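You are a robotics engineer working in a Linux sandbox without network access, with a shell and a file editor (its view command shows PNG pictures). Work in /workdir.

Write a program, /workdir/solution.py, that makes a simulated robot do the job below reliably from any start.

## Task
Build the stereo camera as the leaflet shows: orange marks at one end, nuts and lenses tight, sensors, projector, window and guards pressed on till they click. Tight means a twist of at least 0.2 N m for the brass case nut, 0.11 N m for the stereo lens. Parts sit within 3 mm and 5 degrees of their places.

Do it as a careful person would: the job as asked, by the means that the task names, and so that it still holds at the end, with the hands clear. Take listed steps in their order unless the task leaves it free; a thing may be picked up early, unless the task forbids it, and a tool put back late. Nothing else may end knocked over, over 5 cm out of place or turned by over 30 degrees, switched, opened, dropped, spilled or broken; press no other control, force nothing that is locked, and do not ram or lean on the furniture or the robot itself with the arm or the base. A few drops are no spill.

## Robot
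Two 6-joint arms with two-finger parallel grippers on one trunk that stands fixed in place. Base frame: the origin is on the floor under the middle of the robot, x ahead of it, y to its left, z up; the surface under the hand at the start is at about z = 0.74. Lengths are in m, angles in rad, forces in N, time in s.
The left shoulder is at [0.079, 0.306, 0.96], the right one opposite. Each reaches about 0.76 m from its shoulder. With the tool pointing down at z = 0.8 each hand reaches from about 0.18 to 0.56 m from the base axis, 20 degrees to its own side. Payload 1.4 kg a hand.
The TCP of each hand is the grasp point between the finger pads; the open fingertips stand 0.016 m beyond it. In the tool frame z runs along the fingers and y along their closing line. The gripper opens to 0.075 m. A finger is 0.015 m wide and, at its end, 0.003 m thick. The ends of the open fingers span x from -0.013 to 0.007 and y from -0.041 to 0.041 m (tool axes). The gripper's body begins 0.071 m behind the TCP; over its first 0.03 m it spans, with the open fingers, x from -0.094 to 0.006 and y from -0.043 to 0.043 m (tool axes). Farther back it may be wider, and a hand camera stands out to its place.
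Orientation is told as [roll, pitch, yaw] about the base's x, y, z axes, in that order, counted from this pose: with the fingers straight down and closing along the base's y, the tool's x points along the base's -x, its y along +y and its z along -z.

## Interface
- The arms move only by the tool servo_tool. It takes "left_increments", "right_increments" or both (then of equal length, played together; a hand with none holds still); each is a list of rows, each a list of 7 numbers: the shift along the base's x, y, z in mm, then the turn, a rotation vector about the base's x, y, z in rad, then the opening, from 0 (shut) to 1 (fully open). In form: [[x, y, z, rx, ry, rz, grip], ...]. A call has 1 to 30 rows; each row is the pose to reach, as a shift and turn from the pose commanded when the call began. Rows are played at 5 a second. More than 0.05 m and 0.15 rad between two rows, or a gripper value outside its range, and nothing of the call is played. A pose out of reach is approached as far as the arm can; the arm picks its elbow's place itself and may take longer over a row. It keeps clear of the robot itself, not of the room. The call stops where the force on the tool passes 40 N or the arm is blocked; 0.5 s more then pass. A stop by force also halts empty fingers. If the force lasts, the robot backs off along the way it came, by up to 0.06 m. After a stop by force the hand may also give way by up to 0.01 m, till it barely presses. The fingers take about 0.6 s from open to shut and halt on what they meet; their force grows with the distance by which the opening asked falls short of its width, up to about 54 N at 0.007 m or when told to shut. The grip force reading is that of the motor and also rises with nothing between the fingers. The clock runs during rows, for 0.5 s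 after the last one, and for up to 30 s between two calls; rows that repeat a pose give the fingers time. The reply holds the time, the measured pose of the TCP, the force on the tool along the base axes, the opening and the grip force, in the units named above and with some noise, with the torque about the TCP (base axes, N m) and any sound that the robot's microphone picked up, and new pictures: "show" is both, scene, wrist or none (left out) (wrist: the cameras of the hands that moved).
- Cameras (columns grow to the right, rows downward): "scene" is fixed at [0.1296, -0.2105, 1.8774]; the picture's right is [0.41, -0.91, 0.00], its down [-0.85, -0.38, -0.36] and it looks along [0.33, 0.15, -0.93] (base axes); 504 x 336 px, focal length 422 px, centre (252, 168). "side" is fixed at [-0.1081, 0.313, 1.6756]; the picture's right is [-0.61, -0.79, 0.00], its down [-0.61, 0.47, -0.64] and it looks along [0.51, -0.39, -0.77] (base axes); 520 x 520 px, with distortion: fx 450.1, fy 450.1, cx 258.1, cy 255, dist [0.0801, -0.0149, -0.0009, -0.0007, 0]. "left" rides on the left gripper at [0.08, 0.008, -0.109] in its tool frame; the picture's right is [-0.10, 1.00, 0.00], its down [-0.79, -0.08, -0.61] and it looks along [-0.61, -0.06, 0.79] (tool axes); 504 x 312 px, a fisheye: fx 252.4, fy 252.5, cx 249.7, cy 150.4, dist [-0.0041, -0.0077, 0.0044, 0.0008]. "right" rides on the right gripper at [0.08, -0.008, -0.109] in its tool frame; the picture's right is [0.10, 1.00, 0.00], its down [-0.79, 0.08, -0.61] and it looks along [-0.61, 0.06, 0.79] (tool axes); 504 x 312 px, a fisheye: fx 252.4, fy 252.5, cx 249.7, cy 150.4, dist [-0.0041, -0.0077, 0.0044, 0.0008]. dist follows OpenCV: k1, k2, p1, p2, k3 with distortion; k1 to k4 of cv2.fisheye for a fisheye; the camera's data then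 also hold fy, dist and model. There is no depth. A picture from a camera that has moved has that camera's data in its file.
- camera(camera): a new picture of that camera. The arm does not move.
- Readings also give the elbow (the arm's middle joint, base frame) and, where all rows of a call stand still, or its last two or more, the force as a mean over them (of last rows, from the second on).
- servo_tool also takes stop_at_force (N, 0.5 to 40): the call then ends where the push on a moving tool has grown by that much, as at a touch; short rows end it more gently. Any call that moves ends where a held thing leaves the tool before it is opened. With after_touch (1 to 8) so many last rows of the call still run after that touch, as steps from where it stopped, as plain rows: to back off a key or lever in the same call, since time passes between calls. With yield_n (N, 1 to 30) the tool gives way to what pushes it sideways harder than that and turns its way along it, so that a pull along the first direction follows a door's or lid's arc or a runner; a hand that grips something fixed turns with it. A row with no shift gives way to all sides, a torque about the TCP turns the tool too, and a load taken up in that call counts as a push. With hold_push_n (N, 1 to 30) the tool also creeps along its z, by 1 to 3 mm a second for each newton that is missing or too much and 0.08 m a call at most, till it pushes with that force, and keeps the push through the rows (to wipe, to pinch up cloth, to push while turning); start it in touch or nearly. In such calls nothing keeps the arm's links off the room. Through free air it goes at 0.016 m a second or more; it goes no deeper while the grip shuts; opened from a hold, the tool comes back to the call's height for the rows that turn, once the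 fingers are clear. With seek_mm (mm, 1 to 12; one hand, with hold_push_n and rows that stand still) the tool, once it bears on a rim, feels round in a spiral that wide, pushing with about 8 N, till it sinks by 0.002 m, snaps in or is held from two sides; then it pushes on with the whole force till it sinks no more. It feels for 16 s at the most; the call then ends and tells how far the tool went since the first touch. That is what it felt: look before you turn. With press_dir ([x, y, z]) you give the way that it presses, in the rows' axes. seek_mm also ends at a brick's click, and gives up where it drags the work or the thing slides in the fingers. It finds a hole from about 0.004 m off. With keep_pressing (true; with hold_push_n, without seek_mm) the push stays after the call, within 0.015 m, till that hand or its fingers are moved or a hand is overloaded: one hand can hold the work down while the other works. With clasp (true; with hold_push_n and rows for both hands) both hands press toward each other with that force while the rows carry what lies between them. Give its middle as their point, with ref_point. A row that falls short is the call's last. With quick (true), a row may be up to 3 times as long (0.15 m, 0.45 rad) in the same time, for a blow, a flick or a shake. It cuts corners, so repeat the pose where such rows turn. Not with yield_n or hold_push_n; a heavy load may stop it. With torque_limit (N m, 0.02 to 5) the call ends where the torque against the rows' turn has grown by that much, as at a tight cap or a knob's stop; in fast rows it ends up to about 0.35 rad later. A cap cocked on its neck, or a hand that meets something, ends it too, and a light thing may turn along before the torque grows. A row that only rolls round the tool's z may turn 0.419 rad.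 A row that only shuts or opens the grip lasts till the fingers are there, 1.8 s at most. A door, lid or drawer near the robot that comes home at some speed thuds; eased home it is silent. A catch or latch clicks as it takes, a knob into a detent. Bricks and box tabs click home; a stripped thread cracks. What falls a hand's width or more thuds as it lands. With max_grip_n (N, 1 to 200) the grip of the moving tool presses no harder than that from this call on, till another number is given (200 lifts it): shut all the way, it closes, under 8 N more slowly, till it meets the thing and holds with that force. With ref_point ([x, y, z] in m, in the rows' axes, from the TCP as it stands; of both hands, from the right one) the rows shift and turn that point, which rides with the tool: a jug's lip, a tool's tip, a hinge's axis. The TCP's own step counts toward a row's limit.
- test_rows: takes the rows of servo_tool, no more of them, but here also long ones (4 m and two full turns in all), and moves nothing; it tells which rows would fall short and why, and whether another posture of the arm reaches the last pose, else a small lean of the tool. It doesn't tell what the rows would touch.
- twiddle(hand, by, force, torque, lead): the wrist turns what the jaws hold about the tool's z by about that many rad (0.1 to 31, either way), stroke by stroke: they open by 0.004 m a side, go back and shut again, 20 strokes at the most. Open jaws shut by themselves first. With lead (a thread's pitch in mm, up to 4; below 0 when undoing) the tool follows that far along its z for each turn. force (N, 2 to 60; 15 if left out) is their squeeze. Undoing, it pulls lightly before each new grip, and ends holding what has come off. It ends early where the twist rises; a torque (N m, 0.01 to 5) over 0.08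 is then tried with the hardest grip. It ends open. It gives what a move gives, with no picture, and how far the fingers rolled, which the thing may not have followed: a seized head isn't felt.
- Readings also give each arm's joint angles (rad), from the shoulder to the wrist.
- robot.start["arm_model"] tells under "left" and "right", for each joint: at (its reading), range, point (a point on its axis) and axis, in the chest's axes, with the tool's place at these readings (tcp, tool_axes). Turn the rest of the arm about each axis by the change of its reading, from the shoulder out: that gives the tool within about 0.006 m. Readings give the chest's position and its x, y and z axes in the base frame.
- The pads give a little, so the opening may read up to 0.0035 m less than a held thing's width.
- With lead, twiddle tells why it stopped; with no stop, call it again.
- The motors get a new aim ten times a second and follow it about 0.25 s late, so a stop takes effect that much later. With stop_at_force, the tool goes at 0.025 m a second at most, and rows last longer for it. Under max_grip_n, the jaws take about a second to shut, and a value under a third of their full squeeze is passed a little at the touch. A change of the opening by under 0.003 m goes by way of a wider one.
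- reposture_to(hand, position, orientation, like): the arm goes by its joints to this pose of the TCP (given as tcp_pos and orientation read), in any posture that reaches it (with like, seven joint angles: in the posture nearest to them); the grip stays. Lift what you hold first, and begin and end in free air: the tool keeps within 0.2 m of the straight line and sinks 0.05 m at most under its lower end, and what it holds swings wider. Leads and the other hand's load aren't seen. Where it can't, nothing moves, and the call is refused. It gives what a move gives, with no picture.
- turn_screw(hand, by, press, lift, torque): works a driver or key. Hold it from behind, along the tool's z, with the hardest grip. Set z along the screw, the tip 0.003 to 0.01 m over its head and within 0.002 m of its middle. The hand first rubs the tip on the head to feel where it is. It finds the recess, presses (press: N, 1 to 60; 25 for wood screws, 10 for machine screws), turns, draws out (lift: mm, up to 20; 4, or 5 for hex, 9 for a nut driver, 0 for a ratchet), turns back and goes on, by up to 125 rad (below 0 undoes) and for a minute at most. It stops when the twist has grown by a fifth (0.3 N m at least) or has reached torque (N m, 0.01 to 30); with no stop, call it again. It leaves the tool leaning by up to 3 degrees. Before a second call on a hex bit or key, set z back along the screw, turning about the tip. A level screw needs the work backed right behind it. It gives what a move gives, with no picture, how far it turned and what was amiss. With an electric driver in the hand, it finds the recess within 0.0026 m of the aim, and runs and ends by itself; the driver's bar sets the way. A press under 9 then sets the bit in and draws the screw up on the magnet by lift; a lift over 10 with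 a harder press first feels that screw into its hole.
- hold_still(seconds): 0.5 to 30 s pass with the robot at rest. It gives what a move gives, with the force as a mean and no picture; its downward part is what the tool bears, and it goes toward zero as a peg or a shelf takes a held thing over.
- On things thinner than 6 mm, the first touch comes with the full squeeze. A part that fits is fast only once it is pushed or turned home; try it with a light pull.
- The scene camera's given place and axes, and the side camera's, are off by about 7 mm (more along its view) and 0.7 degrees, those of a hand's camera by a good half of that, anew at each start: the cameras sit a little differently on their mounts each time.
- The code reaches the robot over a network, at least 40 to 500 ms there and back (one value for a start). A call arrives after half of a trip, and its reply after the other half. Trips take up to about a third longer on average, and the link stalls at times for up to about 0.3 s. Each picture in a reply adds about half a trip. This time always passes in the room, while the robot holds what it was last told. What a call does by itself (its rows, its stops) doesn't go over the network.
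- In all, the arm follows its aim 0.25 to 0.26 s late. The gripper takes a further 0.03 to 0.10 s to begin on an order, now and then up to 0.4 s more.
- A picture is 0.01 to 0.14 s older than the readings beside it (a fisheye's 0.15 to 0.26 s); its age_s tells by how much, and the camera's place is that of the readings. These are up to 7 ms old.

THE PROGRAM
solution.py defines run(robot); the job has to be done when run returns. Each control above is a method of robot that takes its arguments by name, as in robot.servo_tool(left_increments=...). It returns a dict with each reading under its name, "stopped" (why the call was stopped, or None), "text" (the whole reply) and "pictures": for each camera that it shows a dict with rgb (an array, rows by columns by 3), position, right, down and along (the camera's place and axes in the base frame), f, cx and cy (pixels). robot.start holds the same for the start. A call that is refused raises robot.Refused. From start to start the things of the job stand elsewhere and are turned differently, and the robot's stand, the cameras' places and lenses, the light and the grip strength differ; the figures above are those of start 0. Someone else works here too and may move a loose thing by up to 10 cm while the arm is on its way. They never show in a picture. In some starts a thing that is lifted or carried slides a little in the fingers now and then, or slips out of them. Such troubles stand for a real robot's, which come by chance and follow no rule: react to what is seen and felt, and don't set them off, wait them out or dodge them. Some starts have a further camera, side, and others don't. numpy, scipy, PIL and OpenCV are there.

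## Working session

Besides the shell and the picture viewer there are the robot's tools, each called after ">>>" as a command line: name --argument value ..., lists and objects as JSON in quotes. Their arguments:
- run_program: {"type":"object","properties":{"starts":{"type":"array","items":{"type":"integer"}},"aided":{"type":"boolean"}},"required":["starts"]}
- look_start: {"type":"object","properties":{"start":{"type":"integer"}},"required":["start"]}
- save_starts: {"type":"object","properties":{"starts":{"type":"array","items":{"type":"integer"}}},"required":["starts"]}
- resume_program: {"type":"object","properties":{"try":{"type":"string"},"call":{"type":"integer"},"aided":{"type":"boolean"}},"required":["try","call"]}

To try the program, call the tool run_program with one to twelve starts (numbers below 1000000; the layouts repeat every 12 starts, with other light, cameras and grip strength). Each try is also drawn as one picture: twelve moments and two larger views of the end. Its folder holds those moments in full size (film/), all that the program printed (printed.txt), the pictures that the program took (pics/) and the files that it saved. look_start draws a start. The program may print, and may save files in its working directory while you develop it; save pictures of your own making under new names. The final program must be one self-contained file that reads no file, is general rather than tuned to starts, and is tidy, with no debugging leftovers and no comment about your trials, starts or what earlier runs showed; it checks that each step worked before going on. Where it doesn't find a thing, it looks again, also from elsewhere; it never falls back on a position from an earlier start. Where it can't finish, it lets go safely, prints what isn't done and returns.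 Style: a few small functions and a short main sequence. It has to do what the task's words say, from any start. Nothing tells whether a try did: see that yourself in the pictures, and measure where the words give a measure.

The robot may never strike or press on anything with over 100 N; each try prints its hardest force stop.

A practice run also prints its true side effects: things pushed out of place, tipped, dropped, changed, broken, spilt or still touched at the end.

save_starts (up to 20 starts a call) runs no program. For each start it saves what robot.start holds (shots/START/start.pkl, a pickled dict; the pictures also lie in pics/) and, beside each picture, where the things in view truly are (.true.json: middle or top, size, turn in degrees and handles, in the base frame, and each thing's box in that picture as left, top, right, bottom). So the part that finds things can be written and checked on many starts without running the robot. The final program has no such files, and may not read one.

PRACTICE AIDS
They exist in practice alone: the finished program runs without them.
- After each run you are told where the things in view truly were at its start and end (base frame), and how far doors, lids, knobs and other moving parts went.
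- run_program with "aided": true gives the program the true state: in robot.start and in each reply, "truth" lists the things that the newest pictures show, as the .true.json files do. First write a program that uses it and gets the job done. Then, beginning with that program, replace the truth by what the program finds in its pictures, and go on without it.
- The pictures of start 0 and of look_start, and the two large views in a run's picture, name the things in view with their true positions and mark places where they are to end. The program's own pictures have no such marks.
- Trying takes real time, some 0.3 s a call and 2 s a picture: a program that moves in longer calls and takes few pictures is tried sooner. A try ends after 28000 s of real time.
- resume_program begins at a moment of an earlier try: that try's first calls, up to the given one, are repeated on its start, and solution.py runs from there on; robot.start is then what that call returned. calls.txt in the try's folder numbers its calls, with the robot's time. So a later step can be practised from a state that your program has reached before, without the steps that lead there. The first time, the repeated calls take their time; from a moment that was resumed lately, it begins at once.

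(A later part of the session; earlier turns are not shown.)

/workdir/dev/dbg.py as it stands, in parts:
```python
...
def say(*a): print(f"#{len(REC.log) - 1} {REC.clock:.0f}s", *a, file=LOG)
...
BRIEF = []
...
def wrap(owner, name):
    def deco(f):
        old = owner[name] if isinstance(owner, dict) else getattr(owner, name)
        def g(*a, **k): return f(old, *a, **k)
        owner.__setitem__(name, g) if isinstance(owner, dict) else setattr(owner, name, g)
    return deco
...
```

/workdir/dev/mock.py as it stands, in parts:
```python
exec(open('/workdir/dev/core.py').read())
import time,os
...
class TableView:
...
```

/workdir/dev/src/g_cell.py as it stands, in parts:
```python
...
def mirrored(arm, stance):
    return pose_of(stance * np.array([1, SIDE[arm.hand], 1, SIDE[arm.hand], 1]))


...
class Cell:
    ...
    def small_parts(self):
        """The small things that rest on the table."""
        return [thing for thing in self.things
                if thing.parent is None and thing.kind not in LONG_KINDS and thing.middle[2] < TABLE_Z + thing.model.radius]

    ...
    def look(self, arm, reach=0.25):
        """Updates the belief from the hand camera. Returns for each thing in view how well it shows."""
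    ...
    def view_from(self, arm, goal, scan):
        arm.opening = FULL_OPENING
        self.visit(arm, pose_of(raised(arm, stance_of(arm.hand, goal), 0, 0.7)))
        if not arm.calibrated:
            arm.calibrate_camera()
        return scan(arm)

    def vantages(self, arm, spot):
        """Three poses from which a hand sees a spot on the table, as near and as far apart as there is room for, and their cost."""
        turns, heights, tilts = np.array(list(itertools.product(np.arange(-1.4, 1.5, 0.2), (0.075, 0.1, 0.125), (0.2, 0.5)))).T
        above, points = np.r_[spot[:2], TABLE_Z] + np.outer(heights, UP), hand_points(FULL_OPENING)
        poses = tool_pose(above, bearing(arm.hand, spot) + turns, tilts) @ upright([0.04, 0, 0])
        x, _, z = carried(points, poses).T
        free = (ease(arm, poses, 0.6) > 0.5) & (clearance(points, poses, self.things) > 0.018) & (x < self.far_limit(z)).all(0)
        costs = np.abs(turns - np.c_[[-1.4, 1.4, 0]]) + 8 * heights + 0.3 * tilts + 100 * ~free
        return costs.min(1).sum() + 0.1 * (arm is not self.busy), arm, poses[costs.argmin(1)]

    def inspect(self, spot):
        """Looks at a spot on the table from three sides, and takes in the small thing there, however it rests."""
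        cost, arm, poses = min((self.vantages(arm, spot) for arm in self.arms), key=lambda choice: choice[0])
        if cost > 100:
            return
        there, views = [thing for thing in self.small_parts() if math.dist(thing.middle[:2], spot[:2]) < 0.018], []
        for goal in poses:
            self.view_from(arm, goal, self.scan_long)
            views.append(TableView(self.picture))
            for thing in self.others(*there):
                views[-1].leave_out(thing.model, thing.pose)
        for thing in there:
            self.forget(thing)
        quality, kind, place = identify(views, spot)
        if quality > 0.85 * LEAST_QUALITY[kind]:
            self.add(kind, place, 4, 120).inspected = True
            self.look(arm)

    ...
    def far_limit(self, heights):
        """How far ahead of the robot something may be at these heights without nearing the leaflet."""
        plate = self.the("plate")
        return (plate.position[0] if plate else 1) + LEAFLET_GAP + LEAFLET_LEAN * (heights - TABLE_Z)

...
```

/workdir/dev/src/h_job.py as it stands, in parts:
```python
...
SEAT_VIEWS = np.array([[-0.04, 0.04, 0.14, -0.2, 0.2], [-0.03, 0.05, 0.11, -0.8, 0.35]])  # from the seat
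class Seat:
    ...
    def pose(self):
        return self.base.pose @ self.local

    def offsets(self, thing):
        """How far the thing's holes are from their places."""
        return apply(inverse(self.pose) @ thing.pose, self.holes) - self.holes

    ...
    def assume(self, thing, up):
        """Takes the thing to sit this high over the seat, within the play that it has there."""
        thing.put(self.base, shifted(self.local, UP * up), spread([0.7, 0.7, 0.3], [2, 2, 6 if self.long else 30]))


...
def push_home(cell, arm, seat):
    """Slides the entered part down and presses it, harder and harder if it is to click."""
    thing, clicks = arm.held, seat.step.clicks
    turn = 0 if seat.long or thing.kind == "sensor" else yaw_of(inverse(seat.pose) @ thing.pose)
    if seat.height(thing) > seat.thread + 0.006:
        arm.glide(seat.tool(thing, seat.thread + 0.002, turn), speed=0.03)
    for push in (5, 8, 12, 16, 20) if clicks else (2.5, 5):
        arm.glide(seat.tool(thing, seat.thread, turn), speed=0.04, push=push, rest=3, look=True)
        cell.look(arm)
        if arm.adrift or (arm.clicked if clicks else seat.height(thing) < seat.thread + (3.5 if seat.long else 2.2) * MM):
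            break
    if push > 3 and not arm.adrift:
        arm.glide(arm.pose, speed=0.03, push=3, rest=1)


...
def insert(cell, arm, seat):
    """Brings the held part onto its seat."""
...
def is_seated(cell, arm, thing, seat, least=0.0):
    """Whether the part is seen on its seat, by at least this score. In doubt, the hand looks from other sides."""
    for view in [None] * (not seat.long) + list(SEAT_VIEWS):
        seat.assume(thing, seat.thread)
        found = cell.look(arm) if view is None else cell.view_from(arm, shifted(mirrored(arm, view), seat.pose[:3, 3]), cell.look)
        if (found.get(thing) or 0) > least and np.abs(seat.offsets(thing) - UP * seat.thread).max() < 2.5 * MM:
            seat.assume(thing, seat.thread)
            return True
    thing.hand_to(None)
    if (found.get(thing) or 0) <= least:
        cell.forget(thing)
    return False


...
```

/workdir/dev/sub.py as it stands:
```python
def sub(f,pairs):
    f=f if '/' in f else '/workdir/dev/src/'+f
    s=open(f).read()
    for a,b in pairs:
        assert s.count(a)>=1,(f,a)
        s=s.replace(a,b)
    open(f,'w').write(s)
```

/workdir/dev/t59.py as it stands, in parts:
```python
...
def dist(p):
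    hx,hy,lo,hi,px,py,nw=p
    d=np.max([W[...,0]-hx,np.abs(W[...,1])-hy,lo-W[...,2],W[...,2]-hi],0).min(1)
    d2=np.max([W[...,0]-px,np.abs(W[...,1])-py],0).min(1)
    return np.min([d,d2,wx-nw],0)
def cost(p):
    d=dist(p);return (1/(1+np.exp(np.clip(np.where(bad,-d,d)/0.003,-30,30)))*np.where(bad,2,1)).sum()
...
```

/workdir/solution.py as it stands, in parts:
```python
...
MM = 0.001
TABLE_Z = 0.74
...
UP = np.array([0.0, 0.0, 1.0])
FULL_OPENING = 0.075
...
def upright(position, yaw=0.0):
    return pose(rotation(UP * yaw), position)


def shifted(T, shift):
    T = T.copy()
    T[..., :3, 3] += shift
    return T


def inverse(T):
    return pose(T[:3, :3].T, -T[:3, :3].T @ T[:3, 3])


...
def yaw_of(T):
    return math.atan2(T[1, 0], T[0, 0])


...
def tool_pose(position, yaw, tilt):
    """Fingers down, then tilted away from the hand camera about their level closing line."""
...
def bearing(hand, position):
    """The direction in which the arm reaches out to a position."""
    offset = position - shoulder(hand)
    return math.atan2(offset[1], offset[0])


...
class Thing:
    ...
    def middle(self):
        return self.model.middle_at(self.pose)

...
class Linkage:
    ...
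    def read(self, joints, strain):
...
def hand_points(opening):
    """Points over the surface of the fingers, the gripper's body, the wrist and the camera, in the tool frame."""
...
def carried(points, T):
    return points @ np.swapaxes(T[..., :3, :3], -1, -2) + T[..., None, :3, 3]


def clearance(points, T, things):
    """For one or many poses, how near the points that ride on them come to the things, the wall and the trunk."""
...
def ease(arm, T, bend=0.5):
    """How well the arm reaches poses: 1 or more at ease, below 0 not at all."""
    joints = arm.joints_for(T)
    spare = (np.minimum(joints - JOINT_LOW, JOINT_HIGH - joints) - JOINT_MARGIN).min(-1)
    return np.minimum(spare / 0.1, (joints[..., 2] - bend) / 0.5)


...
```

```bash
cd /workdir; sed -n '/^class Arm/,$p' dev/src/e_arm.py
```

```text
class Arm(Linkage):
    """An arm with its hand camera. Poses are true ones unless they are called commands."""

    def __init__(self, robot, belief, hand):
        super().__init__(belief, hand, read_joints(robot.start, hand))
        self.robot, self.opening, self.held, self.held_width = robot, FULL_OPENING, None, 0.0
        self.adrift = self.calibrated = self.clicked = False
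        self.mishaps = []
        self.command = read_pose(robot.start, hand)
        self.take(robot.start)
        mount = inverse(self.reading) @ camera_pose(robot.start["pictures"][hand])
        self.camera = Thing(belief, "camera", self, mount, spread([2.5, 2.5, 5], 5))
        self.fingers = Thing(belief, "fingers", self, np.eye(4), spread(0, 0))

    def take(self, reply):
        hand, self.reply = self.hand, reply
        self.reading, self.width = read_pose(reply, hand), reply[hand + "_gripper_width"]
        self.torque = reply[hand + "_wrist_torque"][2]
        joints = read_joints(reply, hand)
        self.lag = backward(hand, self.command) - joints
        self.read(joints, self.lag - np.clip(self.lag, -FRICTION, FRICTION))

    def command_for(self, T, push=0.0, torque=0.0):
        """The command that holds the tool and its load at T, pushing down and twisting about the vertical."""
        joints, load = self.joints_for(T), downward(apply(T, PAD), push) + np.r_[0, 0, 0, torque * UP]
        if self.held:
            load -= downward((T @ self.held.local)[:3, 3], WEIGHTS.get(self.held.kind, 0.25))
        return forward(self.hand, joints + load @ forward(self.hand, joints)[1] / STIFFNESS)[0]

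    def play(self, commands, look=False, **options):
        """Plays commands, kept within the joints' ranges, and goes no further after a stop."""
        rows = [self.command]
        for command in commands:
            command = forward(self.hand, np.clip(backward(self.hand, command), JOINT_LOW, JOINT_HIGH))[0]
            rows += straight(rows[-1], command, 0.045, 0.42 if options.get("quick") else 0.14)
        if look and backward(self.hand, np.array(rows))[:, 2].min() < SWAYING_ELBOW:
            rows += rows[-1:] * 12
        for first in range(1, len(rows), 30):
            steps = [difference(self.command, row) * [1000, 1000, 1000, 1, 1, 1] for row in rows[first:first + 30]]
            reply = self.robot.servo_tool(
                **{self.hand + "_increments": [[*step.tolist(), self.opening / FULL_OPENING] for step in steps]},
                show="wrist" if look and first + 30 >= len(rows) else "none", **options)
            cut_short = bool(reply["stopped"]) or "out of reach" in reply["text"]
            self.command = read_pose(reply, self.hand) if cut_short else rows[first:first + 30][-1]
            self.take(reply)
            self.adrift |= cut_short
            for sound in re.findall("snap|pop", reply.get("heard") or ""):
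                self.clicked = sound == "snap"
            if self.held and self.width < self.held_width - 5 * MM:
                kind, self.held = self.held.kind, None
                raise Slipped(f"the {kind} slipped out of the fingers")
            if cut_short:
                break

    def recover(self):
        """Lifts the hand after a stop. The command is then known only roughly; shaken free of friction, the arm shows it."""
        self.nudge(np.r_[UP * 0.045, 0, 0, 0], speed=0.1)
        if "robot's body" in self.reply["text"]:
            self.nudge(np.r_[0.04, 0, 0.03, 0, 0, 0], speed=0.1)
        joints = backward(self.hand, self.command)
        self.play([forward(self.hand, joints + size * FRICTION)[0] for size in np.repeat([-2, 1.5, -1, 0.5, 0], 2)])
        self.command, self.adrift = self.command_for(self.pose), False

    def follow(self, poses, rest=0, push=0.0, **options):
        commands = [self.command_for(T, push) for T in poses]
        self.play(commands + commands[-1:] * rest, **options)

    def glide(self, T, speed=0.1, rest=0, push=0.0, **options):
        goal = self.command_for(T, push)
        self.play(straight(self.command, goal, speed / 5) + [goal] * rest, **options)

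    def nudge(self, step, speed=0.05, rest=1, **options):
        """Changes the command by a step, so that how far the soft joints lag behind it doesn't matter."""
        goal = stepped(self.command, step)
        self.play(straight(self.command, goal, speed / 5) + [goal] * rest, **options)

    def settle(self, goal, tolerance, tries=4, points=PAD[None]):
        """Edges up to a pose until these points of the tool are, sideways, within the tolerance of their places."""
        for _ in range(tries):
            misses = apply(goal(), points) - apply(self.pose, points)
            caught = np.linalg.norm(difference(self.command_for(self.pose), self.command)[:3]) > 0.015
            if caught or np.abs(misses * [1, 1, 0.3]).max() < tolerance:
                break
            self.nudge(np.r_[misses.mean(0) * [0.7, 0.7, 0.3], difference(self.pose, goal())[3:] * [0.3, 0.3, 0.6]])

    def hold(self, thing, taking, leaving):
        """The jaws have closed on a thing and squared it up. By its symmetry, it counts as held in the leaving way."""
        pad = upright(PAD)
        slide = untwist(inverse(self.pose @ pad) @ thing.pose @ taking @ pad) * [1, 0, 1, 0, 1, 0]
        thing.put(self, pad @ twist(slide) @ inverse(leaving @ pad), 0)
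        thing.loosen(thing.in_pads(1, 25))
        self.held, self.held_width = thing, self.width

    def set_opening(self, opening, rest=1, **options):
        self.opening = float(np.clip(opening, 0, FULL_OPENING))
        self.play([self.command] * rest, **options)

    def picture(self):
        shots = self.reply.get("pictures") or {}
        data = shots[self.hand] if self.hand in shots else self.robot.camera(camera=self.hand)["pictures"][self.hand]
        return Picture(data, self.camera)

    def calibrate_camera(self):
        """Finds how the camera sits on its mount from where the open fingers show."""
        picture, rows = self.picture(), self.belief.relative_rows(self.fingers, self.camera)
        match = Match(picture, lambda T: finger_edges(picture, self.width, T), inverse(self.camera.local),
                      2 * rows @ self.belief.covariance @ rows.T)
        self.calibrated = match.score > 0.7
        if self.calibrated:
            believe(match, self.fingers, spread(0.1, 1))
```

```bash
cd /workdir; cp -r dev/src dev/src_v10; cp solution.py dev/solution_v10.py; cat dev/sub.py; cat > /tmp/ed.py <<'E'
import sys; sys.path.insert(0,'/workdir/dev')
from sub import sub
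sub('g_cell.py',[
('''        """Three poses from which a hand sees a spot on the table, as near and as far apart as there is room for, and their cost."""''',
 '''        """Three poses, if any, from which a hand sees a spot, as near and as far apart as there is room for, and their cost."""'''),
('''        above, points = np.r_[spot[:2], TABLE_Z] + np.outer(heights, UP), hand_points(FULL_OPENING)
''','''        above, points = spot + np.outer(heights, UP), hand_points(FULL_OPENING)
'''),
('''        return costs.min(1).sum() + 0.1 * (arm is not self.busy), arm, poses[costs.argmin(1)]
''','''        return costs.min(1).sum() + 0.1 * (arm is not self.busy), arm, list(poses[costs.argmin(1)]) * bool(free.any())
'''),
('''        cost, arm, poses = min((self.vantages(arm, spot) for arm in self.arms), key=lambda choice: choice[0])
        if cost > 100:
''','''        _, arm, poses = min((self.vantages(arm, np.r_[spot[:2], TABLE_Z]) for arm in self.arms), key=lambda choice: choice[0])
        if not poses:
'''),
])
sub('h_job.py',[
('''    turn = 0 if seat.long or thing.kind == "sensor" else yaw_of(inverse(seat.pose) @ thing.pose)
''','''    relief = np.clip(0.4 * arm.torque, -0.08, 0.08) * clicks  # turns a twisted part back to the middle of its play
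    turn = 0 if seat.long or thing.kind == "sensor" else yaw_of(inverse(seat.pose) @ thing.pose) + relief
'''),
('''    for view in [None] * (not seat.long) + list(SEAT_VIEWS):
        seat.assume(thing, seat.thread)
        found = cell.look(arm) if view is None else cell.view_from(arm, shifted(mirrored(arm, view), seat.pose[:3, 3]), cell.look)
''','''    spot = seat.pose[:3, 3]
    far, near = (shifted(mirrored(arm, view), spot) for view in SEAT_VIEWS)
    for view in [far, near] if seat.long else [None, near, *cell.vantages(arm, spot)[2]]:
        seat.assume(thing, seat.thread)
        found = cell.look(arm) if view is None else cell.view_from(arm, view, cell.look)
'''),
])
E
python /tmp/ed.py; cat > dev/allviews.py <<'E'


# ======== development only: after each small part is seen seated, go through all further views as well
@wrap(G, 'is_seated')
def _(old, cell, arm, thing, seat, *a):
    r = old(cell, arm, thing, seat, *a)
    if r and not seat.long:
        out = []
        for view in cell.vantages(arm, seat.pose[:3, 3])[2]:
            seat.assume(thing, seat.thread)
            f = cell.view_from(arm, view, cell.look).get(thing)
            m = [m for m in REC.log[-1][3].get('matches', []) if m['kind'] == thing.kind]
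            out.append(f"{'-' if f is None else round(f * 100)}" + ('o' if np.abs(seat.offsets(thing) - UP * seat.thread).max() > 2.5 * MM else ''))
        seat.assume(thing, seat.thread)
        say('VIEWS', thing.kind, out); BRIEF[-1] += '[' + ','.join(out) + ']'
    return r
E
cat dev/src/[a-y]_*.py > solution.py; OMP_NUM_THREADS=1 timeout 500 python dev/mock.py 0 7 101 2>&1 | tail -6 | cut -c1-300; dev/mk.sh dev/allviews.py
```

```text
def sub(f,pairs):
    f=f if '/' in f else '/workdir/dev/src/'+f
    s=open(f).read()
    for a,b in pairs:
        assert s.count(a)>=1,(f,a)
        s=s.replace(a,b)
    open(f,'w').write(s)
0 15 <238 src1.0 v0.86> boa:l1.0>(0.39,0.10,15) boa:r0.9 sen:r0.8 sen:r0.6 pro:r0.8{ [24. 29.] [116.  29.]} spa:l0.9 spa:r0.9 <670 src0.7 v0.69> she:r0.7>(0.55,-0.44,90) she:r0.8 nut:l0.8[r150] nut:l0.4[r165] len:r0.9[r165] len:r0.9[r165] win:r0.8 gua:r0.9 gua:r0.9
    clock 1027 calls 453 pics 229 cpu 23 clip (np.float64(0.0), 'guard', ['travel', 'park', 'run']) worst (np.float64(0.0022), 'sensor', ['set_opening', 'place_part', 'persist'], 'board', np.float64(0.05), np.int64(0), 3, array([ 0.47, -0.18,  0.78,  0.  ,  0.63]), array([ 0.47, -0.18,  0.78,  0.  ,
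7 15 <180 src0.1 v0.08> boa:l0.1 sen:l0.8 sen:l0.7 <486 src1.0 v0.28> pro:l0.3{ [-76.  36.] [16. 36.]} spa:l0.9 spa:r0.9 <770 src0.6 v0.39> she:r0.6>(0.47,-0.03,-90) she:l0.4 nut:l0.8[l140] nut:l0.8[r120] len:l0.9[l120] len:r0.9[r110] win:l0.8 gua:r0.8 gua:r0.9
    clock 989 calls 438 pics 222 cpu 23 clip (np.float64(0.0), 'guard', ['travel', 'park', 'run']) worst (np.float64(0.001), 'projector', ['set_opening', 'place_part', 'persist'], 'board', np.float64(0.05), np.int64(0), 3, array([0.57, 0.03, 0.78, 0.28, 0.63]), array([0.57, 0.03, 0.78, 0.28, 0.63]),
101 15 <254 src1.0 v0.86> boa:l0.9>(0.48,0.47,-165) boa:l0.9 sen:l0.8 sen:l1.0>(0.31,0.15,-150/) <935 src1.0 v0.91> sen:l0.9>(0.35,0.19,60/) sen:l0.9>(0.35,0.20,0) sen:l0.8 <960 src1.0 v0.94> pro:l0.9>(0.35,0.36,-60/) pro:l1.0>(0.35,0.35,0) pro:l0.8{ [-96.  29.] [-4. 29.]} spa:l0.8>(0.45,-0.00,0) sp
    clock 1624 calls 691 pics 348 cpu 38 clip (np.float64(0.0), 'guard', ['travel', 'park', 'run']) worst (np.float64(0.0016), 'projector', ['set_opening', 'place_part', 'persist'], 'board', np.float64(0.05), np.int64(0), 3, array([ 0.52,  0.03,  0.78, -0.07,  0.51]), array([ 0.52,  0.03,  0.78, -0.
```

>>> run_program --starts '[1010,63,66,69,73,92,103,161]' --aided true

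```text
start 1010: the program ran to its end; ended at 1779 s after 648 calls; force stops 0; side effects: none; picture: runs/034_start1010/film.png
truly, at the start (base frame, m): main circuit board middle [0.53, 0.014, 0.749], turned -88.0 degrees; white spacer middle [0.492, -0.148, 0.75], turned 49.0 degrees; white spacer middle [0.323, -0.032, 0.75], turned 9.0 degrees; camera shell middle [0.516, -0.408, 0.759], turned 63.0 degrees; image sensor middle [0.299, 0.037, 0.748], turned -78.0 degrees; image sensor middle [0.366, 0.131, 0.748], turned -13.0 degrees; pattern projector middle [0.37, 0.278, 0.75], turned 87.0 degrees; projector window middle [0.356, -0.359, 0.748], turned -89.0 degrees; brass case nut middle [0.217, 0.027, 0.747], turned 3.0 degrees; stereo lens middle [0.264, -0.452, 0.76], turned 134.0 degrees; lens guard middle [0.369, -0.433, 0.764], turned -58.0 degrees; brass case nut middle [0.219, 0.089, 0.747], turned 2.0 degrees; stereo lens middle [0.292, -0.548, 0.76], turned 68.0 degrees; lens guard middle [0.359, -0.539, 0.764], turned 82.0 degrees; camera back plate middle [0.425, -0.12, 0.773], turned -90.0 degrees
truly, at the end (base frame, m): main circuit board middle [0.425, -0.12, 0.766], turned -90.0 degrees; white spacer middle [0.425, -0.005, 0.769], turned 93.0 degrees; white spacer middle [0.424, -0.237, 0.769], turned -35.0 degrees; camera shell middle [0.426, -0.12, 0.773], turned -90.0 degrees; image sensor middle [0.425, -0.058, 0.767], turned 179.0 degrees; image sensor middle [0.425, -0.182, 0.767], turned -89.0 degrees; pattern projector middle [0.425, -0.12, 0.768], turned -1.0 degrees; projector window middle [0.426, -0.12, 0.788], turned -47.0 degrees; brass case nut middle [0.425, -0.004, 0.791], turned 28.0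 degrees; stereo lens middle [0.426, -0.058, 0.807], turned -124.0 degrees; lens guard middle [0.426, -0.058, 0.808], turned 0.0 degrees; brass case nut middle [0.424, -0.236, 0.791], turned -103.0 degrees; stereo lens middle [0.425, -0.182, 0.807], turned 118.0 degrees; lens guard middle [0.425, -0.182, 0.808], turned 136.0 degrees; camera back plate middle [0.425, -0.12, 0.773], turned -90.0 degrees
found@200s all boa:r+h sen:r+c[80,75,85] sen:r-+c[76,77,78] pro:l+c[85,94,86] spa:r+h[90,81,0] spa:r+h[81,100,61] she:r+h nut:l+h[87,94,92] T38.1 T0.1 nut:r+h[92,94,74] T38.1 T0.1 len:r+h[73,76,96] T18.9 T0.0 len:r+h[68,83,97] T18.8 T0.0 win:r+c[81,95,96] gua:r++c[97,89,92] gua:r++c[97,91,89] | 1778s, wall 1783, cpu 117

start 63: the program ran to its end; ended at 1758 s after 699 calls; force stops 0; side effects: none; picture: runs/034_start63/film.png
truly, at the start (base frame, m): main circuit board middle [0.574, 0.387, 0.749], turned 156.0 degrees; white spacer middle [0.532, 0.075, 0.75], turned 84.0 degrees; white spacer middle [0.416, -0.107, 0.75], turned 35.0 degrees; camera shell middle [0.647, -0.18, 0.759], turned 92.0 degrees; image sensor middle [0.393, 0.136, 0.748], turned 74.0 degrees; image sensor middle [0.306, 0.177, 0.748], turned 127.0 degrees; pattern projector middle [0.358, 0.288, 0.75], turned 127.0 degrees; projector window middle [0.29, -0.189, 0.748], turned -59.0 degrees; brass case nut middle [0.265, 0.233, 0.747], turned 116.0 degrees; stereo lens middle [0.413, -0.208, 0.76], turned -176.0 degrees; lens guard middle [0.473, -0.314, 0.764], turned -140.0 degrees; brass case nut middle [0.407, 0.343, 0.747], turned -173.0 degrees; stereo lens middle [0.401, -0.509, 0.76], turned -95.0 degrees; lens guard middle [0.31, -0.409, 0.764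], turned 45.0 degrees; camera back plate middle [0.475, -0.02, 0.773], turned -90.0 degrees
truly, at the end (base frame, m): main circuit board middle [0.475, -0.02, 0.766], turned -90.0 degrees; white spacer middle [0.474, -0.136, 0.769], turned 45.0 degrees; camera shell middle [0.475, -0.021, 0.773], turned -90.0 degrees; image sensor middle [0.475, 0.042, 0.767], turned 92.0 degrees; image sensor middle [0.474, -0.082, 0.767], turned 90.0 degrees; pattern projector middle [0.475, -0.02, 0.768], turned 92.0 degrees; projector window middle [0.475, -0.021, 0.788], turned -26.0 degrees; brass case nut middle [0.474, -0.136, 0.791], turned 41.0 degrees; stereo lens middle [0.475, 0.041, 0.807], turned -150.0 degrees; lens guard middle [0.475, 0.041, 0.808], turned -94.0 degrees; brass case nut middle [0.475, 0.096, 0.791], turned 118.0 degrees; stereo lens middle [0.475, -0.083, 0.807], turned -32.0 degrees; lens guard middle [0.475, -0.083, 0.808], turned 118.0 degrees
found@128s all boa:l > boa:l+h sen:l+c[84,84,85] sen:l+c[94,95,93] pro:l+c[91,96,83] spa:l+h[84,59,91] spa:l+h[83,86,71] she:r > she:r+h nut:l+h[94,95,94] T38.1 T0.1 nut:r+h[95,94,93] T38.2 T0.1 len:r+h[86,84,85] T18.8 T0.2 len:r+h[80,87,95] T18.9 T0.0 win:l+c[88,67,82] gua:r++c[90,94,93] gua:r++c[97,93,92] | 1758s, wall 1779, cpu 118

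start 66: the program ran to its end; ended at 1809 s after 659 calls; force stops 0; side effects: none; picture: runs/034_start66/film.png
truly, at the start (base frame, m): main circuit board middle [0.609, 0.273, 0.749], turned -91.0 degrees; white spacer middle [0.433, 0.07, 0.75], turned -177.0 degrees; white spacer middle [0.461, 0.233, 0.75], turned 150.0 degrees; camera shell middle [0.57, -0.307, 0.759], turned 89.0 degrees; image sensor middle [0.457, 0.184, 0.748], turned -108.0 degrees; image sensor middle [0.476, 0.388, 0.748], turned -155.0 degrees; pattern projector middle [0.51, 0.457, 0.75], turned 84.0 degrees; projector window middle [0.373, -0.139, 0.748], turned -110.0 degrees; brass case nut middle [0.468, 0.121, 0.747], turned 92.0 degrees; stereo lens middle [0.394, -0.383, 0.76], turned 174.0 degrees; lens guard middle [0.423, -0.288, 0.764], turned -117.0 degrees; brass case nut middle [0.326, 0.282, 0.747], turned -26.0 degrees; stereo lens middle [0.339, -0.366, 0.76], turned 137.0 degrees; lens guard middle [0.467, -0.39, 0.764], turned -82.0 degrees; camera back plate middle [0.525, -0.02, 0.773], turned -90.0 degrees
truly, at the end (base frame, m): main circuit board middle [0.525, -0.02, 0.766], turned -90.0 degrees; white spacer middle [0.526, 0.096, 0.769], turned -161.0 degrees; white spacer middle [0.524, -0.136, 0.769], turned 123.0 degrees; camera shell middle [0.525, -0.021, 0.773], turned -90.0 degrees; image sensor middle [0.525, 0.042, 0.767], turned -90.0 degrees; image sensor middle [0.524, -0.082, 0.767], turned 180.0 degrees; pattern projector middle [0.525, -0.02, 0.768], turned -1.0 degrees; projector window middle [0.525, -0.021, 0.788], turned -104.0 degrees; brass case nut middle [0.526, 0.095, 0.791], turned 40.0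 degrees; stereo lens middle [0.525, 0.041, 0.807], turned -127.0 degrees; lens guard middle [0.525, -0.083, 0.808], turned -86.0 degrees; brass case nut middle [0.524, -0.137, 0.791], turned -77.0 degrees; stereo lens middle [0.525, -0.083, 0.807], turned 174.0 degrees; lens guard middle [0.525, 0.041, 0.808], turned -23.0 degrees
found@110s all boa:l+h sen:l+c[72,95,87] sen:l+c[92,90,91] pro:l--+c[89,88,85] spa:l+h[89,69,87] spa:l+h[] she:r+h nut:l+h[85,97,87] T38.0 T0.5 nut:r+h[94,93,80] T38.1 T0.2 len:r+h[84,86,86] T18.8 T0.0 len:r+h[87,73,92] T18.9 T0.0 win:r+c[73,0,89] gua:r++c[81,95,77] gua:r++c[94,92,89] | 1809s, wall 1873, cpu 107

start 69: the program ran to its end; ended at 1807 s after 721 calls; force stops 0; side effects: none; picture: runs/034_start69/film.png
truly, at the start (base frame, m): main circuit board middle [0.529, 0.176, 0.749], turned -92.0 degrees; white spacer middle [0.718, 0.231, 0.75], turned 1.0 degrees; camera shell middle [0.596, -0.375, 0.759], turned -104.0 degrees; image sensor middle [0.32, -0.021, 0.748], turned -87.0 degrees; image sensor middle [0.389, 0.2, 0.748], turned 63.0 degrees; pattern projector middle [0.35, 0.296, 0.75], turned 40.0 degrees; projector window middle [0.364, -0.283, 0.748], turned -118.0 degrees; brass case nut middle [0.301, 0.223, 0.747], turned 110.0 degrees; stereo lens middle [0.409, -0.335, 0.76], turned -11.0 degrees; lens guard middle [0.472, -0.297, 0.764], turned 127.0 degrees; brass case nut middle [0.34, 0.138, 0.747], turned -137.0 degrees; stereo lens middle [0.288, -0.543, 0.76], turned 29.0 degrees; lens guard middle [0.358, -0.472, 0.764], turned -84.0 degrees; camera back plate middle [0.475, -0.12, 0.773], turned -90.0 degrees
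truly, at the end (base frame, m): main circuit board middle [0.474, -0.12, 0.766], turned -90.0 degrees; white spacer middle [0.474, -0.236, 0.769], turned -46.0 degrees; camera shell middle [0.474, -0.12, 0.773], turned -90.0 degrees; image sensor middle [0.475, -0.058, 0.767], turned -90.0 degrees; image sensor middle [0.474, -0.182, 0.767], turned -2.0 degrees; pattern projector middle [0.474, -0.12, 0.768], turned -1.0 degrees; projector window middle [0.474, -0.12, 0.788], turned -102.0 degrees; brass case nut middle [0.474, -0.236, 0.791], turned 39.0 degrees; stereo lens middle [0.475, -0.058, 0.807], turned 29.0 degrees; lens guard middle [0.474, -0.182, 0.808], turned -152.0 degrees; brass case nut middle [0.475, -0.004, 0.791], turned -178.0 degrees; stereo lens middle [0.474, -0.182, 0.807], turned 87.0 degrees; lens guard middle [0.475, -0.058, 0.808], turned -15.0 degrees; camera back plate middle [0.475, -0.12, 0.773], turned -90.0 degrees
found@147s all boa:l+h sen:r+c[99,81,92] <#80 the sensor is no longer where it lay> (i sen89) sen:r+c[86,78,90] pro:l--+c[83,91,89] spa:r+h[87,84,77] spa:l+h[] she:r > she:r-+h nut:l+h[96,97,92] T38.0 T0.7 T0.0 nut:r+h[97,94,80] T38.1 T0.1 len:r+h[92,91,96] T18.9 T0.1 len:r+h[89,85,95] T18.9 T0.0 win:r+c[82,96,97] gua:r++c[98,94,89] gua:r++c[97,96,89] | 1807s, wall 1873, cpu 135

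start 73: the program ran to its end; ended at 1605 s after 672 calls; force stops 0; side effects: none; picture: runs/034_start73/film.png
truly, at the start (base frame, m): main circuit board middle [0.639, 0.336, 0.749], turned -90.0 degrees; white spacer middle [0.412, 0.359, 0.75], turned -33.0 degrees; white spacer middle [0.566, 0.374, 0.75], turned 35.0 degrees; camera shell middle [0.665, -0.266, 0.759], turned 174.0 degrees; image sensor middle [0.403, 0.229, 0.748], turned -143.0 degrees; image sensor middle [0.409, 0.42, 0.748], turned -122.0 degrees; pattern projector middle [0.515, 0.467, 0.75], turned -67.0 degrees; projector window middle [0.377, -0.128, 0.748], turned -16.0 degrees; brass case nut middle [0.458, 0.337, 0.747], turned -83.0 degrees; stereo lens middle [0.389, -0.204, 0.76], turned 120.0 degrees; lens guard middle [0.513, -0.18, 0.764], turned 81.0 degrees; brass case nut middle [0.342, 0.459, 0.747], turned -96.0 degrees; stereo lens middle [0.352, -0.378, 0.76], turned 114.0 degrees; lens guard middle [0.465, -0.35, 0.764], turned -87.0 degrees; camera back plate middle [0.525, 0.08, 0.773], turned -90.0 degrees
truly, at the end (base frame, m): main circuit board middle [0.524, 0.08, 0.766], turned -90.0 degrees; white spacer middle [0.524, 0.196, 0.769], turned -59.0 degrees; white spacer middle [0.524, -0.036, 0.769], turned -23.0 degrees; camera shell middle [0.524, 0.079, 0.773], turned -90.0 degrees; image sensor middle [0.524, 0.018, 0.767], turned -177.0 degrees; pattern projector middle [0.524, 0.08, 0.768], turned -180.0 degrees; projector window middle [0.524, 0.079, 0.788], turned 6.0 degrees; brass case nut middle [0.524, 0.196, 0.791], turned -125.0 degrees; stereo lens middle [0.524, 0.141, 0.807], turned 170.0 degrees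; lens guard middle [0.524, 0.141, 0.808], turned 114.0 degrees; brass case nut middle [0.524, -0.036, 0.791], turned 170.0 degrees; stereo lens middle [0.524, 0.017, 0.807], turned 162.0 degrees; lens guard middle [0.524, 0.017, 0.808], turned -46.0 degrees
found@94s all boa:l+h sen:l+c[92,76,91] sen:l+c[83,89,83] pro:l-+c[88,91,87] spa:l+h[90,64,81] spa:l+h[78,71,81] she:r-+h nut:l+h[94,98,89] T38.1 T0.1 nut:l+h[98,97,94] T38.2 T0.2 len:l+h[78,94,89] T19.0 T0.1 len:r+h[87,75,84] T18.9 T0.1 win:l+c[75,97,91] gua:r++c[] gua:r++c[86,96,91] | 1605s, wall 1678, cpu 96

start 92: the program ran to its end; ended at 1924 s after 761 calls; force stops 0; side effects: none; picture: runs/034_start92/film.png
truly, at the start (base frame, m): main circuit board middle [0.575, 0.051, 0.749], turned 83.0 degrees; white spacer middle [0.638, -0.064, 0.75], turned 101.0 degrees; white spacer middle [0.356, -0.027, 0.75], turned 99.0 degrees; camera shell middle [0.53, -0.454, 0.759], turned 180.0 degrees; image sensor middle [0.466, 0.099, 0.748], turned 138.0 degrees; image sensor middle [0.353, 0.122, 0.748], turned 55.0 degrees; pattern projector middle [0.554, 0.348, 0.75], turned -131.0 degrees; projector window middle [0.382, -0.194, 0.748], turned -17.0 degrees; brass case nut middle [0.413, 0.093, 0.747], turned 78.0 degrees; stereo lens middle [0.357, -0.372, 0.76], turned -158.0 degrees; lens guard middle [0.618, -0.382, 0.764], turned 6.0 degrees; brass case nut middle [0.376, 0.306, 0.747], turned -87.0 degrees; stereo lens middle [0.327, -0.498, 0.76], turned 43.0 degrees; lens guard middle [0.48, -0.529, 0.764], turned -124.0 degrees; camera back plate middle [0.475, -0.12, 0.773], turned -90.0 degrees
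truly, at the end (base frame, m): main circuit board middle [0.475, -0.121, 0.766], turned -90.0 degrees; white spacer middle [0.475, -0.237, 0.769], turned 78.0 degrees; white spacer middle [0.475, -0.004, 0.769], turned 99.0 degrees; camera shell middle [0.474, -0.121, 0.773], turned -90.0 degrees; image sensor middle [0.474, -0.183, 0.767], turned 91.0 degrees; image sensor middle [0.475, -0.059, 0.767], turned -2.0 degrees; pattern projector middle [0.475, -0.121, 0.768], turned -178.0 degrees; projector window middle [0.474, -0.121, 0.788], turned -19.0 degrees; brass case nut middle [0.475, -0.004, 0.791], turned 44.0 degrees; stereo lens middle [0.474, -0.059, 0.807], turned -118.0 degrees; lens guard middle [0.474, -0.183, 0.808], turned 22.0 degrees; brass case nut middle [0.474, -0.236, 0.791], turned 180.0 degrees; stereo lens middle [0.474, -0.183, 0.807], turned 89.0 degrees; lens guard middle [0.474, -0.059, 0.808], turned -63.0 degrees; camera back plate middle [0.475, -0.12, 0.773], turned -90.0 degrees
found@170s all <#41 the board is no longer where it lay> boa:l > boa:r-+h sen:r+c[89,78,95] sen:r-+c[76,83,84] pro:l----+c[88,91,88] spa:l+h[89,71,92] spa:r+h[83,97,66] she:r+h nut:l+h[95,97,89] T38.0 T0.2 nut:l > nut:r+h[90,95,73] T38.1 T0.0 len:r+h[81,91,95] T18.8 T0.0 len:r+h[76,89,87] T18.9 T0.0 win:r+c[87,92,89] gua:r++c[94,91,90] gua:r++c[94,91,85] | 1924s, wall 2053, cpu 165

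start 103: the program ran to its end; ended at 1806 s after 712 calls; force stops 0; side effects: none; picture: runs/034_start103/film.png
truly, at the start (base frame, m): main circuit board middle [0.691, 0.04, 0.749], turned -104.0 degrees; white spacer middle [0.385, 0.367, 0.75], turned -57.0 degrees; white spacer middle [0.425, 0.143, 0.75], turned 144.0 degrees; camera shell middle [0.712, -0.324, 0.759], turned -82.0 degrees; image sensor middle [0.544, 0.205, 0.748], turned -127.0 degrees; image sensor middle [0.554, 0.34, 0.748], turned -131.0 degrees; pattern projector middle [0.504, 0.286, 0.75], turned 74.0 degrees; projector window middle [0.379, -0.06, 0.748], turned -11.0 degrees; brass case nut middle [0.413, 0.308, 0.747], turned -98.0 degrees; stereo lens middle [0.491, -0.204, 0.76], turned -171.0 degrees; lens guard middle [0.593, -0.261, 0.764], turned 129.0 degrees; brass case nut middle [0.535, 0.482, 0.747], turned 10.0 degrees; stereo lens middle [0.418, -0.227, 0.76], turned -24.0 degrees; lens guard middle [0.473, -0.321, 0.764], turned -97.0 degrees
truly, at the end (base frame, m): main circuit board middle [0.574, 0.03, 0.766], turned -90.0 degrees; white spacer middle [0.574, -0.086, 0.769], turned -102.0 degrees; white spacer middle [0.574, 0.146, 0.769], turned 142.0 degrees; camera shell middle [0.575, 0.029, 0.773], turned -90.0 degrees; image sensor middle [0.574, -0.032, 0.767], turned -90.0 degrees; image sensor middle [0.574, 0.092, 0.767], turned 180.0 degrees; pattern projector middle [0.574, 0.03, 0.768], turned 0.0 degrees; projector window middle [0.575, 0.029, 0.788], turned 10.0 degrees; brass case nut middle [0.574, 0.145, 0.791], turned -140.0 degrees; stereo lens middle [0.575, 0.091, 0.807], turned -146.0 degrees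; lens guard middle [0.575, 0.091, 0.808], turned 171.0 degrees; brass case nut middle [0.574, -0.087, 0.791], turned -72.0 degrees; stereo lens middle [0.575, -0.033, 0.807], turned -3.0 degrees; lens guard middle [0.575, -0.033, 0.808], turned -66.0 degrees
found@138s all boa:l+h sen:l+c[93,91,87] sen:l+c[88,91,83] pro:l-+c[85,95,93] spa:l+h[92,65,93] spa:l+h[] she:r > she:r+h nut:l+h[97,96,93] T38.0 T0.1 nut:l+h[] T38.0 T0.2 len:r+h[] T18.9 T0.1 len:r+h[93,91,91] T18.8 T0.2 win:l+c[73,88,70] gua:r++c[] gua:r++c[95,95,90] | 1806s, wall 1926, cpu 124

start 161: the program ran to its end; ended at 1924 s after 723 calls; force stops 0; side effects: none; picture: runs/034_start161/film.png
truly, at the start (base frame, m): main circuit board middle [0.652, 0.218, 0.749], turned 97.0 degrees; white spacer middle [0.461, -0.006, 0.75], turned 87.0 degrees; white spacer middle [0.452, -0.047, 0.75], turned -50.0 degrees; camera shell middle [0.631, -0.223, 0.759], turned 105.0 degrees; image sensor middle [0.418, 0.327, 0.748], turned 128.0 degrees; image sensor middle [0.379, 0.217, 0.748], turned 165.0 degrees; pattern projector middle [0.548, 0.415, 0.75], turned -28.0 degrees; projector window middle [0.37, -0.152, 0.748], turned -153.0 degrees; brass case nut middle [0.456, 0.224, 0.747], turned -141.0 degrees; stereo lens middle [0.401, -0.229, 0.76], turned -113.0 degrees; lens guard middle [0.468, -0.229, 0.764], turned -98.0 degrees; brass case nut middle [0.406, 0.374, 0.747], turned -180.0 degrees; stereo lens middle [0.359, -0.284, 0.76], turned -62.0 degrees; lens guard middle [0.457, -0.315, 0.764], turned -106.0 degrees; camera back plate middle [0.525, 0.03, 0.773], turned -90.0 degrees
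truly, at the end (base frame, m): main circuit board middle [0.525, 0.03, 0.766], turned -90.0 degrees; camera shell middle [0.525, 0.03, 0.773], turned -90.0 degrees; image sensor middle [0.525, -0.032, 0.767], turned 92.0 degrees; image sensor middle [0.525, 0.092, 0.767], turned 178.0 degrees; pattern projector middle [0.525, 0.03, 0.768], turned -89.0 degrees; projector window middle [0.525, 0.03, 0.788], turned -133.0 degrees; brass case nut middle [0.525, 0.146, 0.791], turned -172.0 degrees; stereo lens middle [0.525, -0.032, 0.807], turned -102.0 degrees; lens guard middle [0.525, 0.092, 0.808], turned -64.0 degrees; brass case nut middle [0.524, -0.086, 0.791], turned 97.0 degrees; stereo lens middle [0.525, 0.092, 0.807], turned -28.0 degrees; lens guard middle [0.525, -0.032, 0.808], turned -68.0 degrees
found@92s all boa:l > boa:l+h sen:l+c[92,91,92] sen:l+c[83,98,92] pro:l+c[91,95,89] spa:l+h[89,74,90] spa:r+h[89,96,68] she:r > she:r+h nut:l+h[91,93,91] T38.0 T0.0 nut:l+h[] T38.1 T0.4 #428!stopped in row 6 (right hand):/None <#428 the lens slipped out of the fingers> (i len89) len:r+h[87,87,78] T18.8 T0.1 (i len/82) len:r >/ (i len/85) len:l > (i len91) len:r+h[79,73,97] T18.7 T0.1 win:l+c[86,90,80] gua:r++c[88,98,89] gua:r++c[90,97,95] | 1924s, wall 1905, cpu 142
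```

```bash
cd /workdir; sed -n '/def vantages/,/for thing in there:/p' dev/src/g_cell.py; sed -n '/^def is_seated/,/^def place_part/p' dev/src/h_job.py; W=170 dev/lg.sh 034_start161 422 430 | cut -c1-200
```

```text
    def vantages(self, arm, spot):
        """Three poses, if any, from which a hand sees a spot, as near and as far apart as there is room for, and their cost."""
        turns, heights, tilts = np.array(list(itertools.product(np.arange(-1.4, 1.5, 0.2), (0.075, 0.1, 0.125), (0.2, 0.5)))).T
        above, points = spot + np.outer(heights, UP), hand_points(FULL_OPENING)
        poses = tool_pose(above, bearing(arm.hand, spot) + turns, tilts) @ upright([0.04, 0, 0])
        x, _, z = carried(points, poses).T
        free = (ease(arm, poses, 0.6) > 0.5) & (clearance(points, poses, self.things) > 0.018) & (x < self.far_limit(z)).all(0)
        costs = np.abs(turns - np.c_[[-1.4, 1.4, 0]]) + 8 * heights + 0.3 * tilts + 100 * ~free
        return costs.min(1).sum() + 0.1 * (arm is not self.busy), arm, list(poses[costs.argmin(1)]) * bool(free.any())

    def inspect(self, spot):
        """Looks at a spot on the table from three sides, and takes in the small thing there, however it rests."""
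        _, arm, poses = min((self.vantages(arm, np.r_[spot[:2], TABLE_Z]) for arm in self.arms), key=lambda choice: choice[0])
        if not poses:
            return
        there, views = [thing for thing in self.small_parts() if math.dist(thing.middle[:2], spot[:2]) < 0.018], []
        for goal in poses:
            self.view_from(arm, goal, self.scan_long)
            views.append(TableView(self.picture))
            for thing in self.others(*there):
                views[-1].leave_out(thing.model, thing.pose)
        for thing in there:
def is_seated(cell, arm, thing, seat, least=0.0):
    """Whether the part is seen on its seat, by at least this score. In doubt, the hand looks from other sides."""
    spot = seat.pose[:3, 3]
    far, near = (shifted(mirrored(arm, view), spot) for view in SEAT_VIEWS)
    for view in [far, near] if seat.long else [None, near, *cell.vantages(arm, spot)[2]]:
        seat.assume(thing, seat.thread)
        found = cell.look(arm) if view is None else cell.view_from(arm, view, cell.look)
        if (found.get(thing) or 0) > least and np.abs(seat.offsets(thing) - UP * seat.thread).max() < 2.5 * MM:
            seat.assume(thing, seat.thread)
            return True
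    thing.hand_to(None)
    if (found.get(thing) or 0) <= least:
        cell.forget(thing)
    return False


def place_part(cell, seat):
#425 1125s straddle r(0.394 -0.242 0.770 y28 t35) lag[1.3 -0.7 0.3] F[-2.1 0. 1. ] Mz-0.02 w45.8 lens B[259.3 -123.5 0.3 y89.1 t0.0]T[259 -124 0 y-23 t0] pla93/94 gua97/6
#428 1131s !! stopped in row 6 (right hand): the held thing left the tool; the commanded pose is now the measured one stopped in row 6 (right hand): the held thing left t
#428 1131s <#428 the lens slipped out of the fingers>
#428 1131s forget lens B[260.1 -124.9 38.4 y-11.0 t0.7]T[314 -166 0 y28 t0] free_hands
```

```bash
cd /workdir; cat > /tmp/ed.py <<'E'
import sys,re; sys.path.insert(0,'/workdir/dev')
from sub import sub
s=open('/workdir/dev/src/g_cell.py').read()
old=s[s.index('    def vantages(self, arm, spot):'):s.index('            views.append(TableView(self.picture))')]
sub('g_cell.py',[(old,'''    def vantages(self, spot):
        """Three poses of one hand from which it sees a spot, as near and as far apart as there is room for; or none."""
        turns, heights, tilts = np.array(list(itertools.product(np.arange(-1.4, 1.5, 0.2), (0.075, 0.1, 0.125), (0.2, 0.5)))).T
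        above, points, choices = spot + np.outer(heights, UP), hand_points(FULL_OPENING), []
        for arm in self.arms:
            poses = tool_pose(above, bearing(arm.hand, spot) + turns, tilts) @ upright([0.04, 0, 0])
            x, _, z = carried(points, poses).T
            free = (ease(arm, poses, 0.6) > 0.5) & (clearance(points, poses, self.things) > 0.018) & (x < self.far_limit(z)).all(0)
            costs = np.abs(turns - np.c_[[-1.4, 1.4, 0]]) + 8 * heights + 0.3 * tilts + 100 * ~free
            choices.append((costs.min(1).sum() + 0.1 * (arm is not self.busy), [(arm, poses[i]) for i in costs.argmin(1) if free[i]]))
        return min(choices, key=lambda choice: choice[0])[1]

    def inspect(self, spot):
        """Looks at a spot on the table from three sides, and takes in the small thing there, however it rests."""
        vantages, views = self.vantages(np.r_[spot[:2], TABLE_Z]), []
        if not vantages:
            return
        there = [thing for thing in self.small_parts() if math.dist(thing.middle[:2], spot[:2]) < 0.018]
        for arm, goal in vantages:
            self.view_from(arm, goal, self.scan_long)
''')])
sub('h_job.py',[
('''In doubt, the hand looks from other sides."""
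    spot = seat.pose[:3, 3]
    far, near = (shifted(mirrored(arm, view), spot) for view in SEAT_VIEWS)
    for view in [far, near] if seat.long else [None, near, *cell.vantages(arm, spot)[2]]:
        seat.assume(thing, seat.thread)
        found = cell.look(arm) if view is None else cell.view_from(arm, view, cell.look)
''','''In doubt, it is looked at from other sides."""
    spot = seat.pose[:3, 3]
    far, near = ((arm, shifted(mirrored(arm, view), spot)) for view in SEAT_VIEWS)
    for view in [far, near] if seat.long else [None, near, *cell.vantages(spot)]:
        seat.assume(thing, seat.thread)
        found = cell.view_from(*view, cell.look) if view else cell.look(arm)
''')])
sub('/workdir/dev/allviews.py',[("for view in cell.vantages(arm, seat.pose[:3, 3])[2]:","for view in cell.vantages(seat.pose[:3, 3]):"),("cell.view_from(arm, view, cell.look)","cell.view_from(*view, cell.look)"),("out.append(f\"{","out.append(view[0].hand[0] * (view[0] is not arm) + f\"{")])
E
python /tmp/ed.py; sed -n '/def inspect/,/def find/p' dev/src/g_cell.py; cat dev/src/[a-y]_*.py > solution.py; awk '{ if (length($0)>m) m=length($0) } END {print m}' solution.py; python -m pyflakes solution.py 2>&1 | head; OMP_NUM_THREADS=1 timeout 500 python dev/mock.py 3 101 107 2>&1 | tail -6 | cut -c1-260; dev/mk.sh dev/allviews.py
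```

```text
    def inspect(self, spot):
        """Looks at a spot on the table from three sides, and takes in the small thing there, however it rests."""
        vantages, views = self.vantages(np.r_[spot[:2], TABLE_Z]), []
        if not vantages:
            return
        there = [thing for thing in self.small_parts() if math.dist(thing.middle[:2], spot[:2]) < 0.018]
        for arm, goal in vantages:
            self.view_from(arm, goal, self.scan_long)
            views.append(TableView(self.picture))
            for thing in self.others(*there):
                views[-1].leave_out(thing.model, thing.pose)
        for thing in there:
            self.forget(thing)
        quality, kind, place = identify(views, spot)
        if quality > 0.85 * LEAST_QUALITY[kind]:
            self.add(kind, place, 4, 120).inspected = True
            self.look(arm)

    def find(self, kind):
135
python3.13: No module named pyflakes
3 15 <522 src1.0 v0.85> boa:l0.9>(0.53,0.36,-105) boa:l0.9 sen:l0.8 sen:r0.8 pro:l0.8{ [-106.   22.] [-14.  22.]} spa:l0.9 spa:r0.9 <798 src0.7 v0.67> she:r0.7>(0.55,-0.36,90) she:r0.9 nut:l0.8[l165] nut:l0.8[r165] len:r0.9[l165] len:r0.9[r165] win:l0.8 gua:r0
    clock 1037 calls 454 pics 229 cpu 22 clip (np.float64(0.0), 'guard', ['travel', 'park', 'run']) worst (np.float64(0.001), 'projector', ['set_opening', 'place_part', 'persist'], 'board', np.float64(0.05), np.int64(0), 3, array([ 0.47, -0.02,  0.78, -0.25,  
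101 15 <254 src1.0 v0.86> boa:l0.9>(0.48,0.47,-165) boa:l0.9 sen:l0.8 sen:l1.0>(0.31,0.15,-150/) <935 src1.0 v0.91> sen:l0.9>(0.35,0.19,60/) sen:l0.9>(0.35,0.20,0) sen:l0.8 <960 src1.0 v0.94> pro:l0.9>(0.35,0.36,-60/) pro:l1.0>(0.35,0.35,0) pro:l0.8{ [-96.  29
    clock 1624 calls 691 pics 348 cpu 39 clip (np.float64(0.0), 'guard', ['travel', 'park', 'run']) worst (np.float64(0.0016), 'projector', ['set_opening', 'place_part', 'persist'], 'board', np.float64(0.05), np.int64(0), 3, array([ 0.52,  0.03,  0.78, -0.07, 
107 15 <304 src0.8 v0.81> boa:l0.8>(0.50,0.47,-165) boa:l0.8 sen:l0.9>(0.35,0.04,60/) sen:l0.8>(0.45,0.20,0) sen:l0.8 <999 src1.0 v0.96> sen:l1.0>(0.35,0.11,-90/) sen:r1.0>(0.35,-0.20,0) sen:r0.8 pro:l0.8{ [-96.  29.] [-4. 29.]} spa:r0.9>(0.45,-0.05,0) spa:l0.
    clock 1600 calls 678 pics 341 cpu 47 clip (np.float64(0.0), 'guard', ['travel', 'park', 'run']) worst (np.float64(0.0016), 'projector', ['set_opening', 'place_part', 'persist'], 'board', np.float64(0.05), np.int64(0), 3, array([ 0.52,  0.03,  0.78, -0.07, 
```

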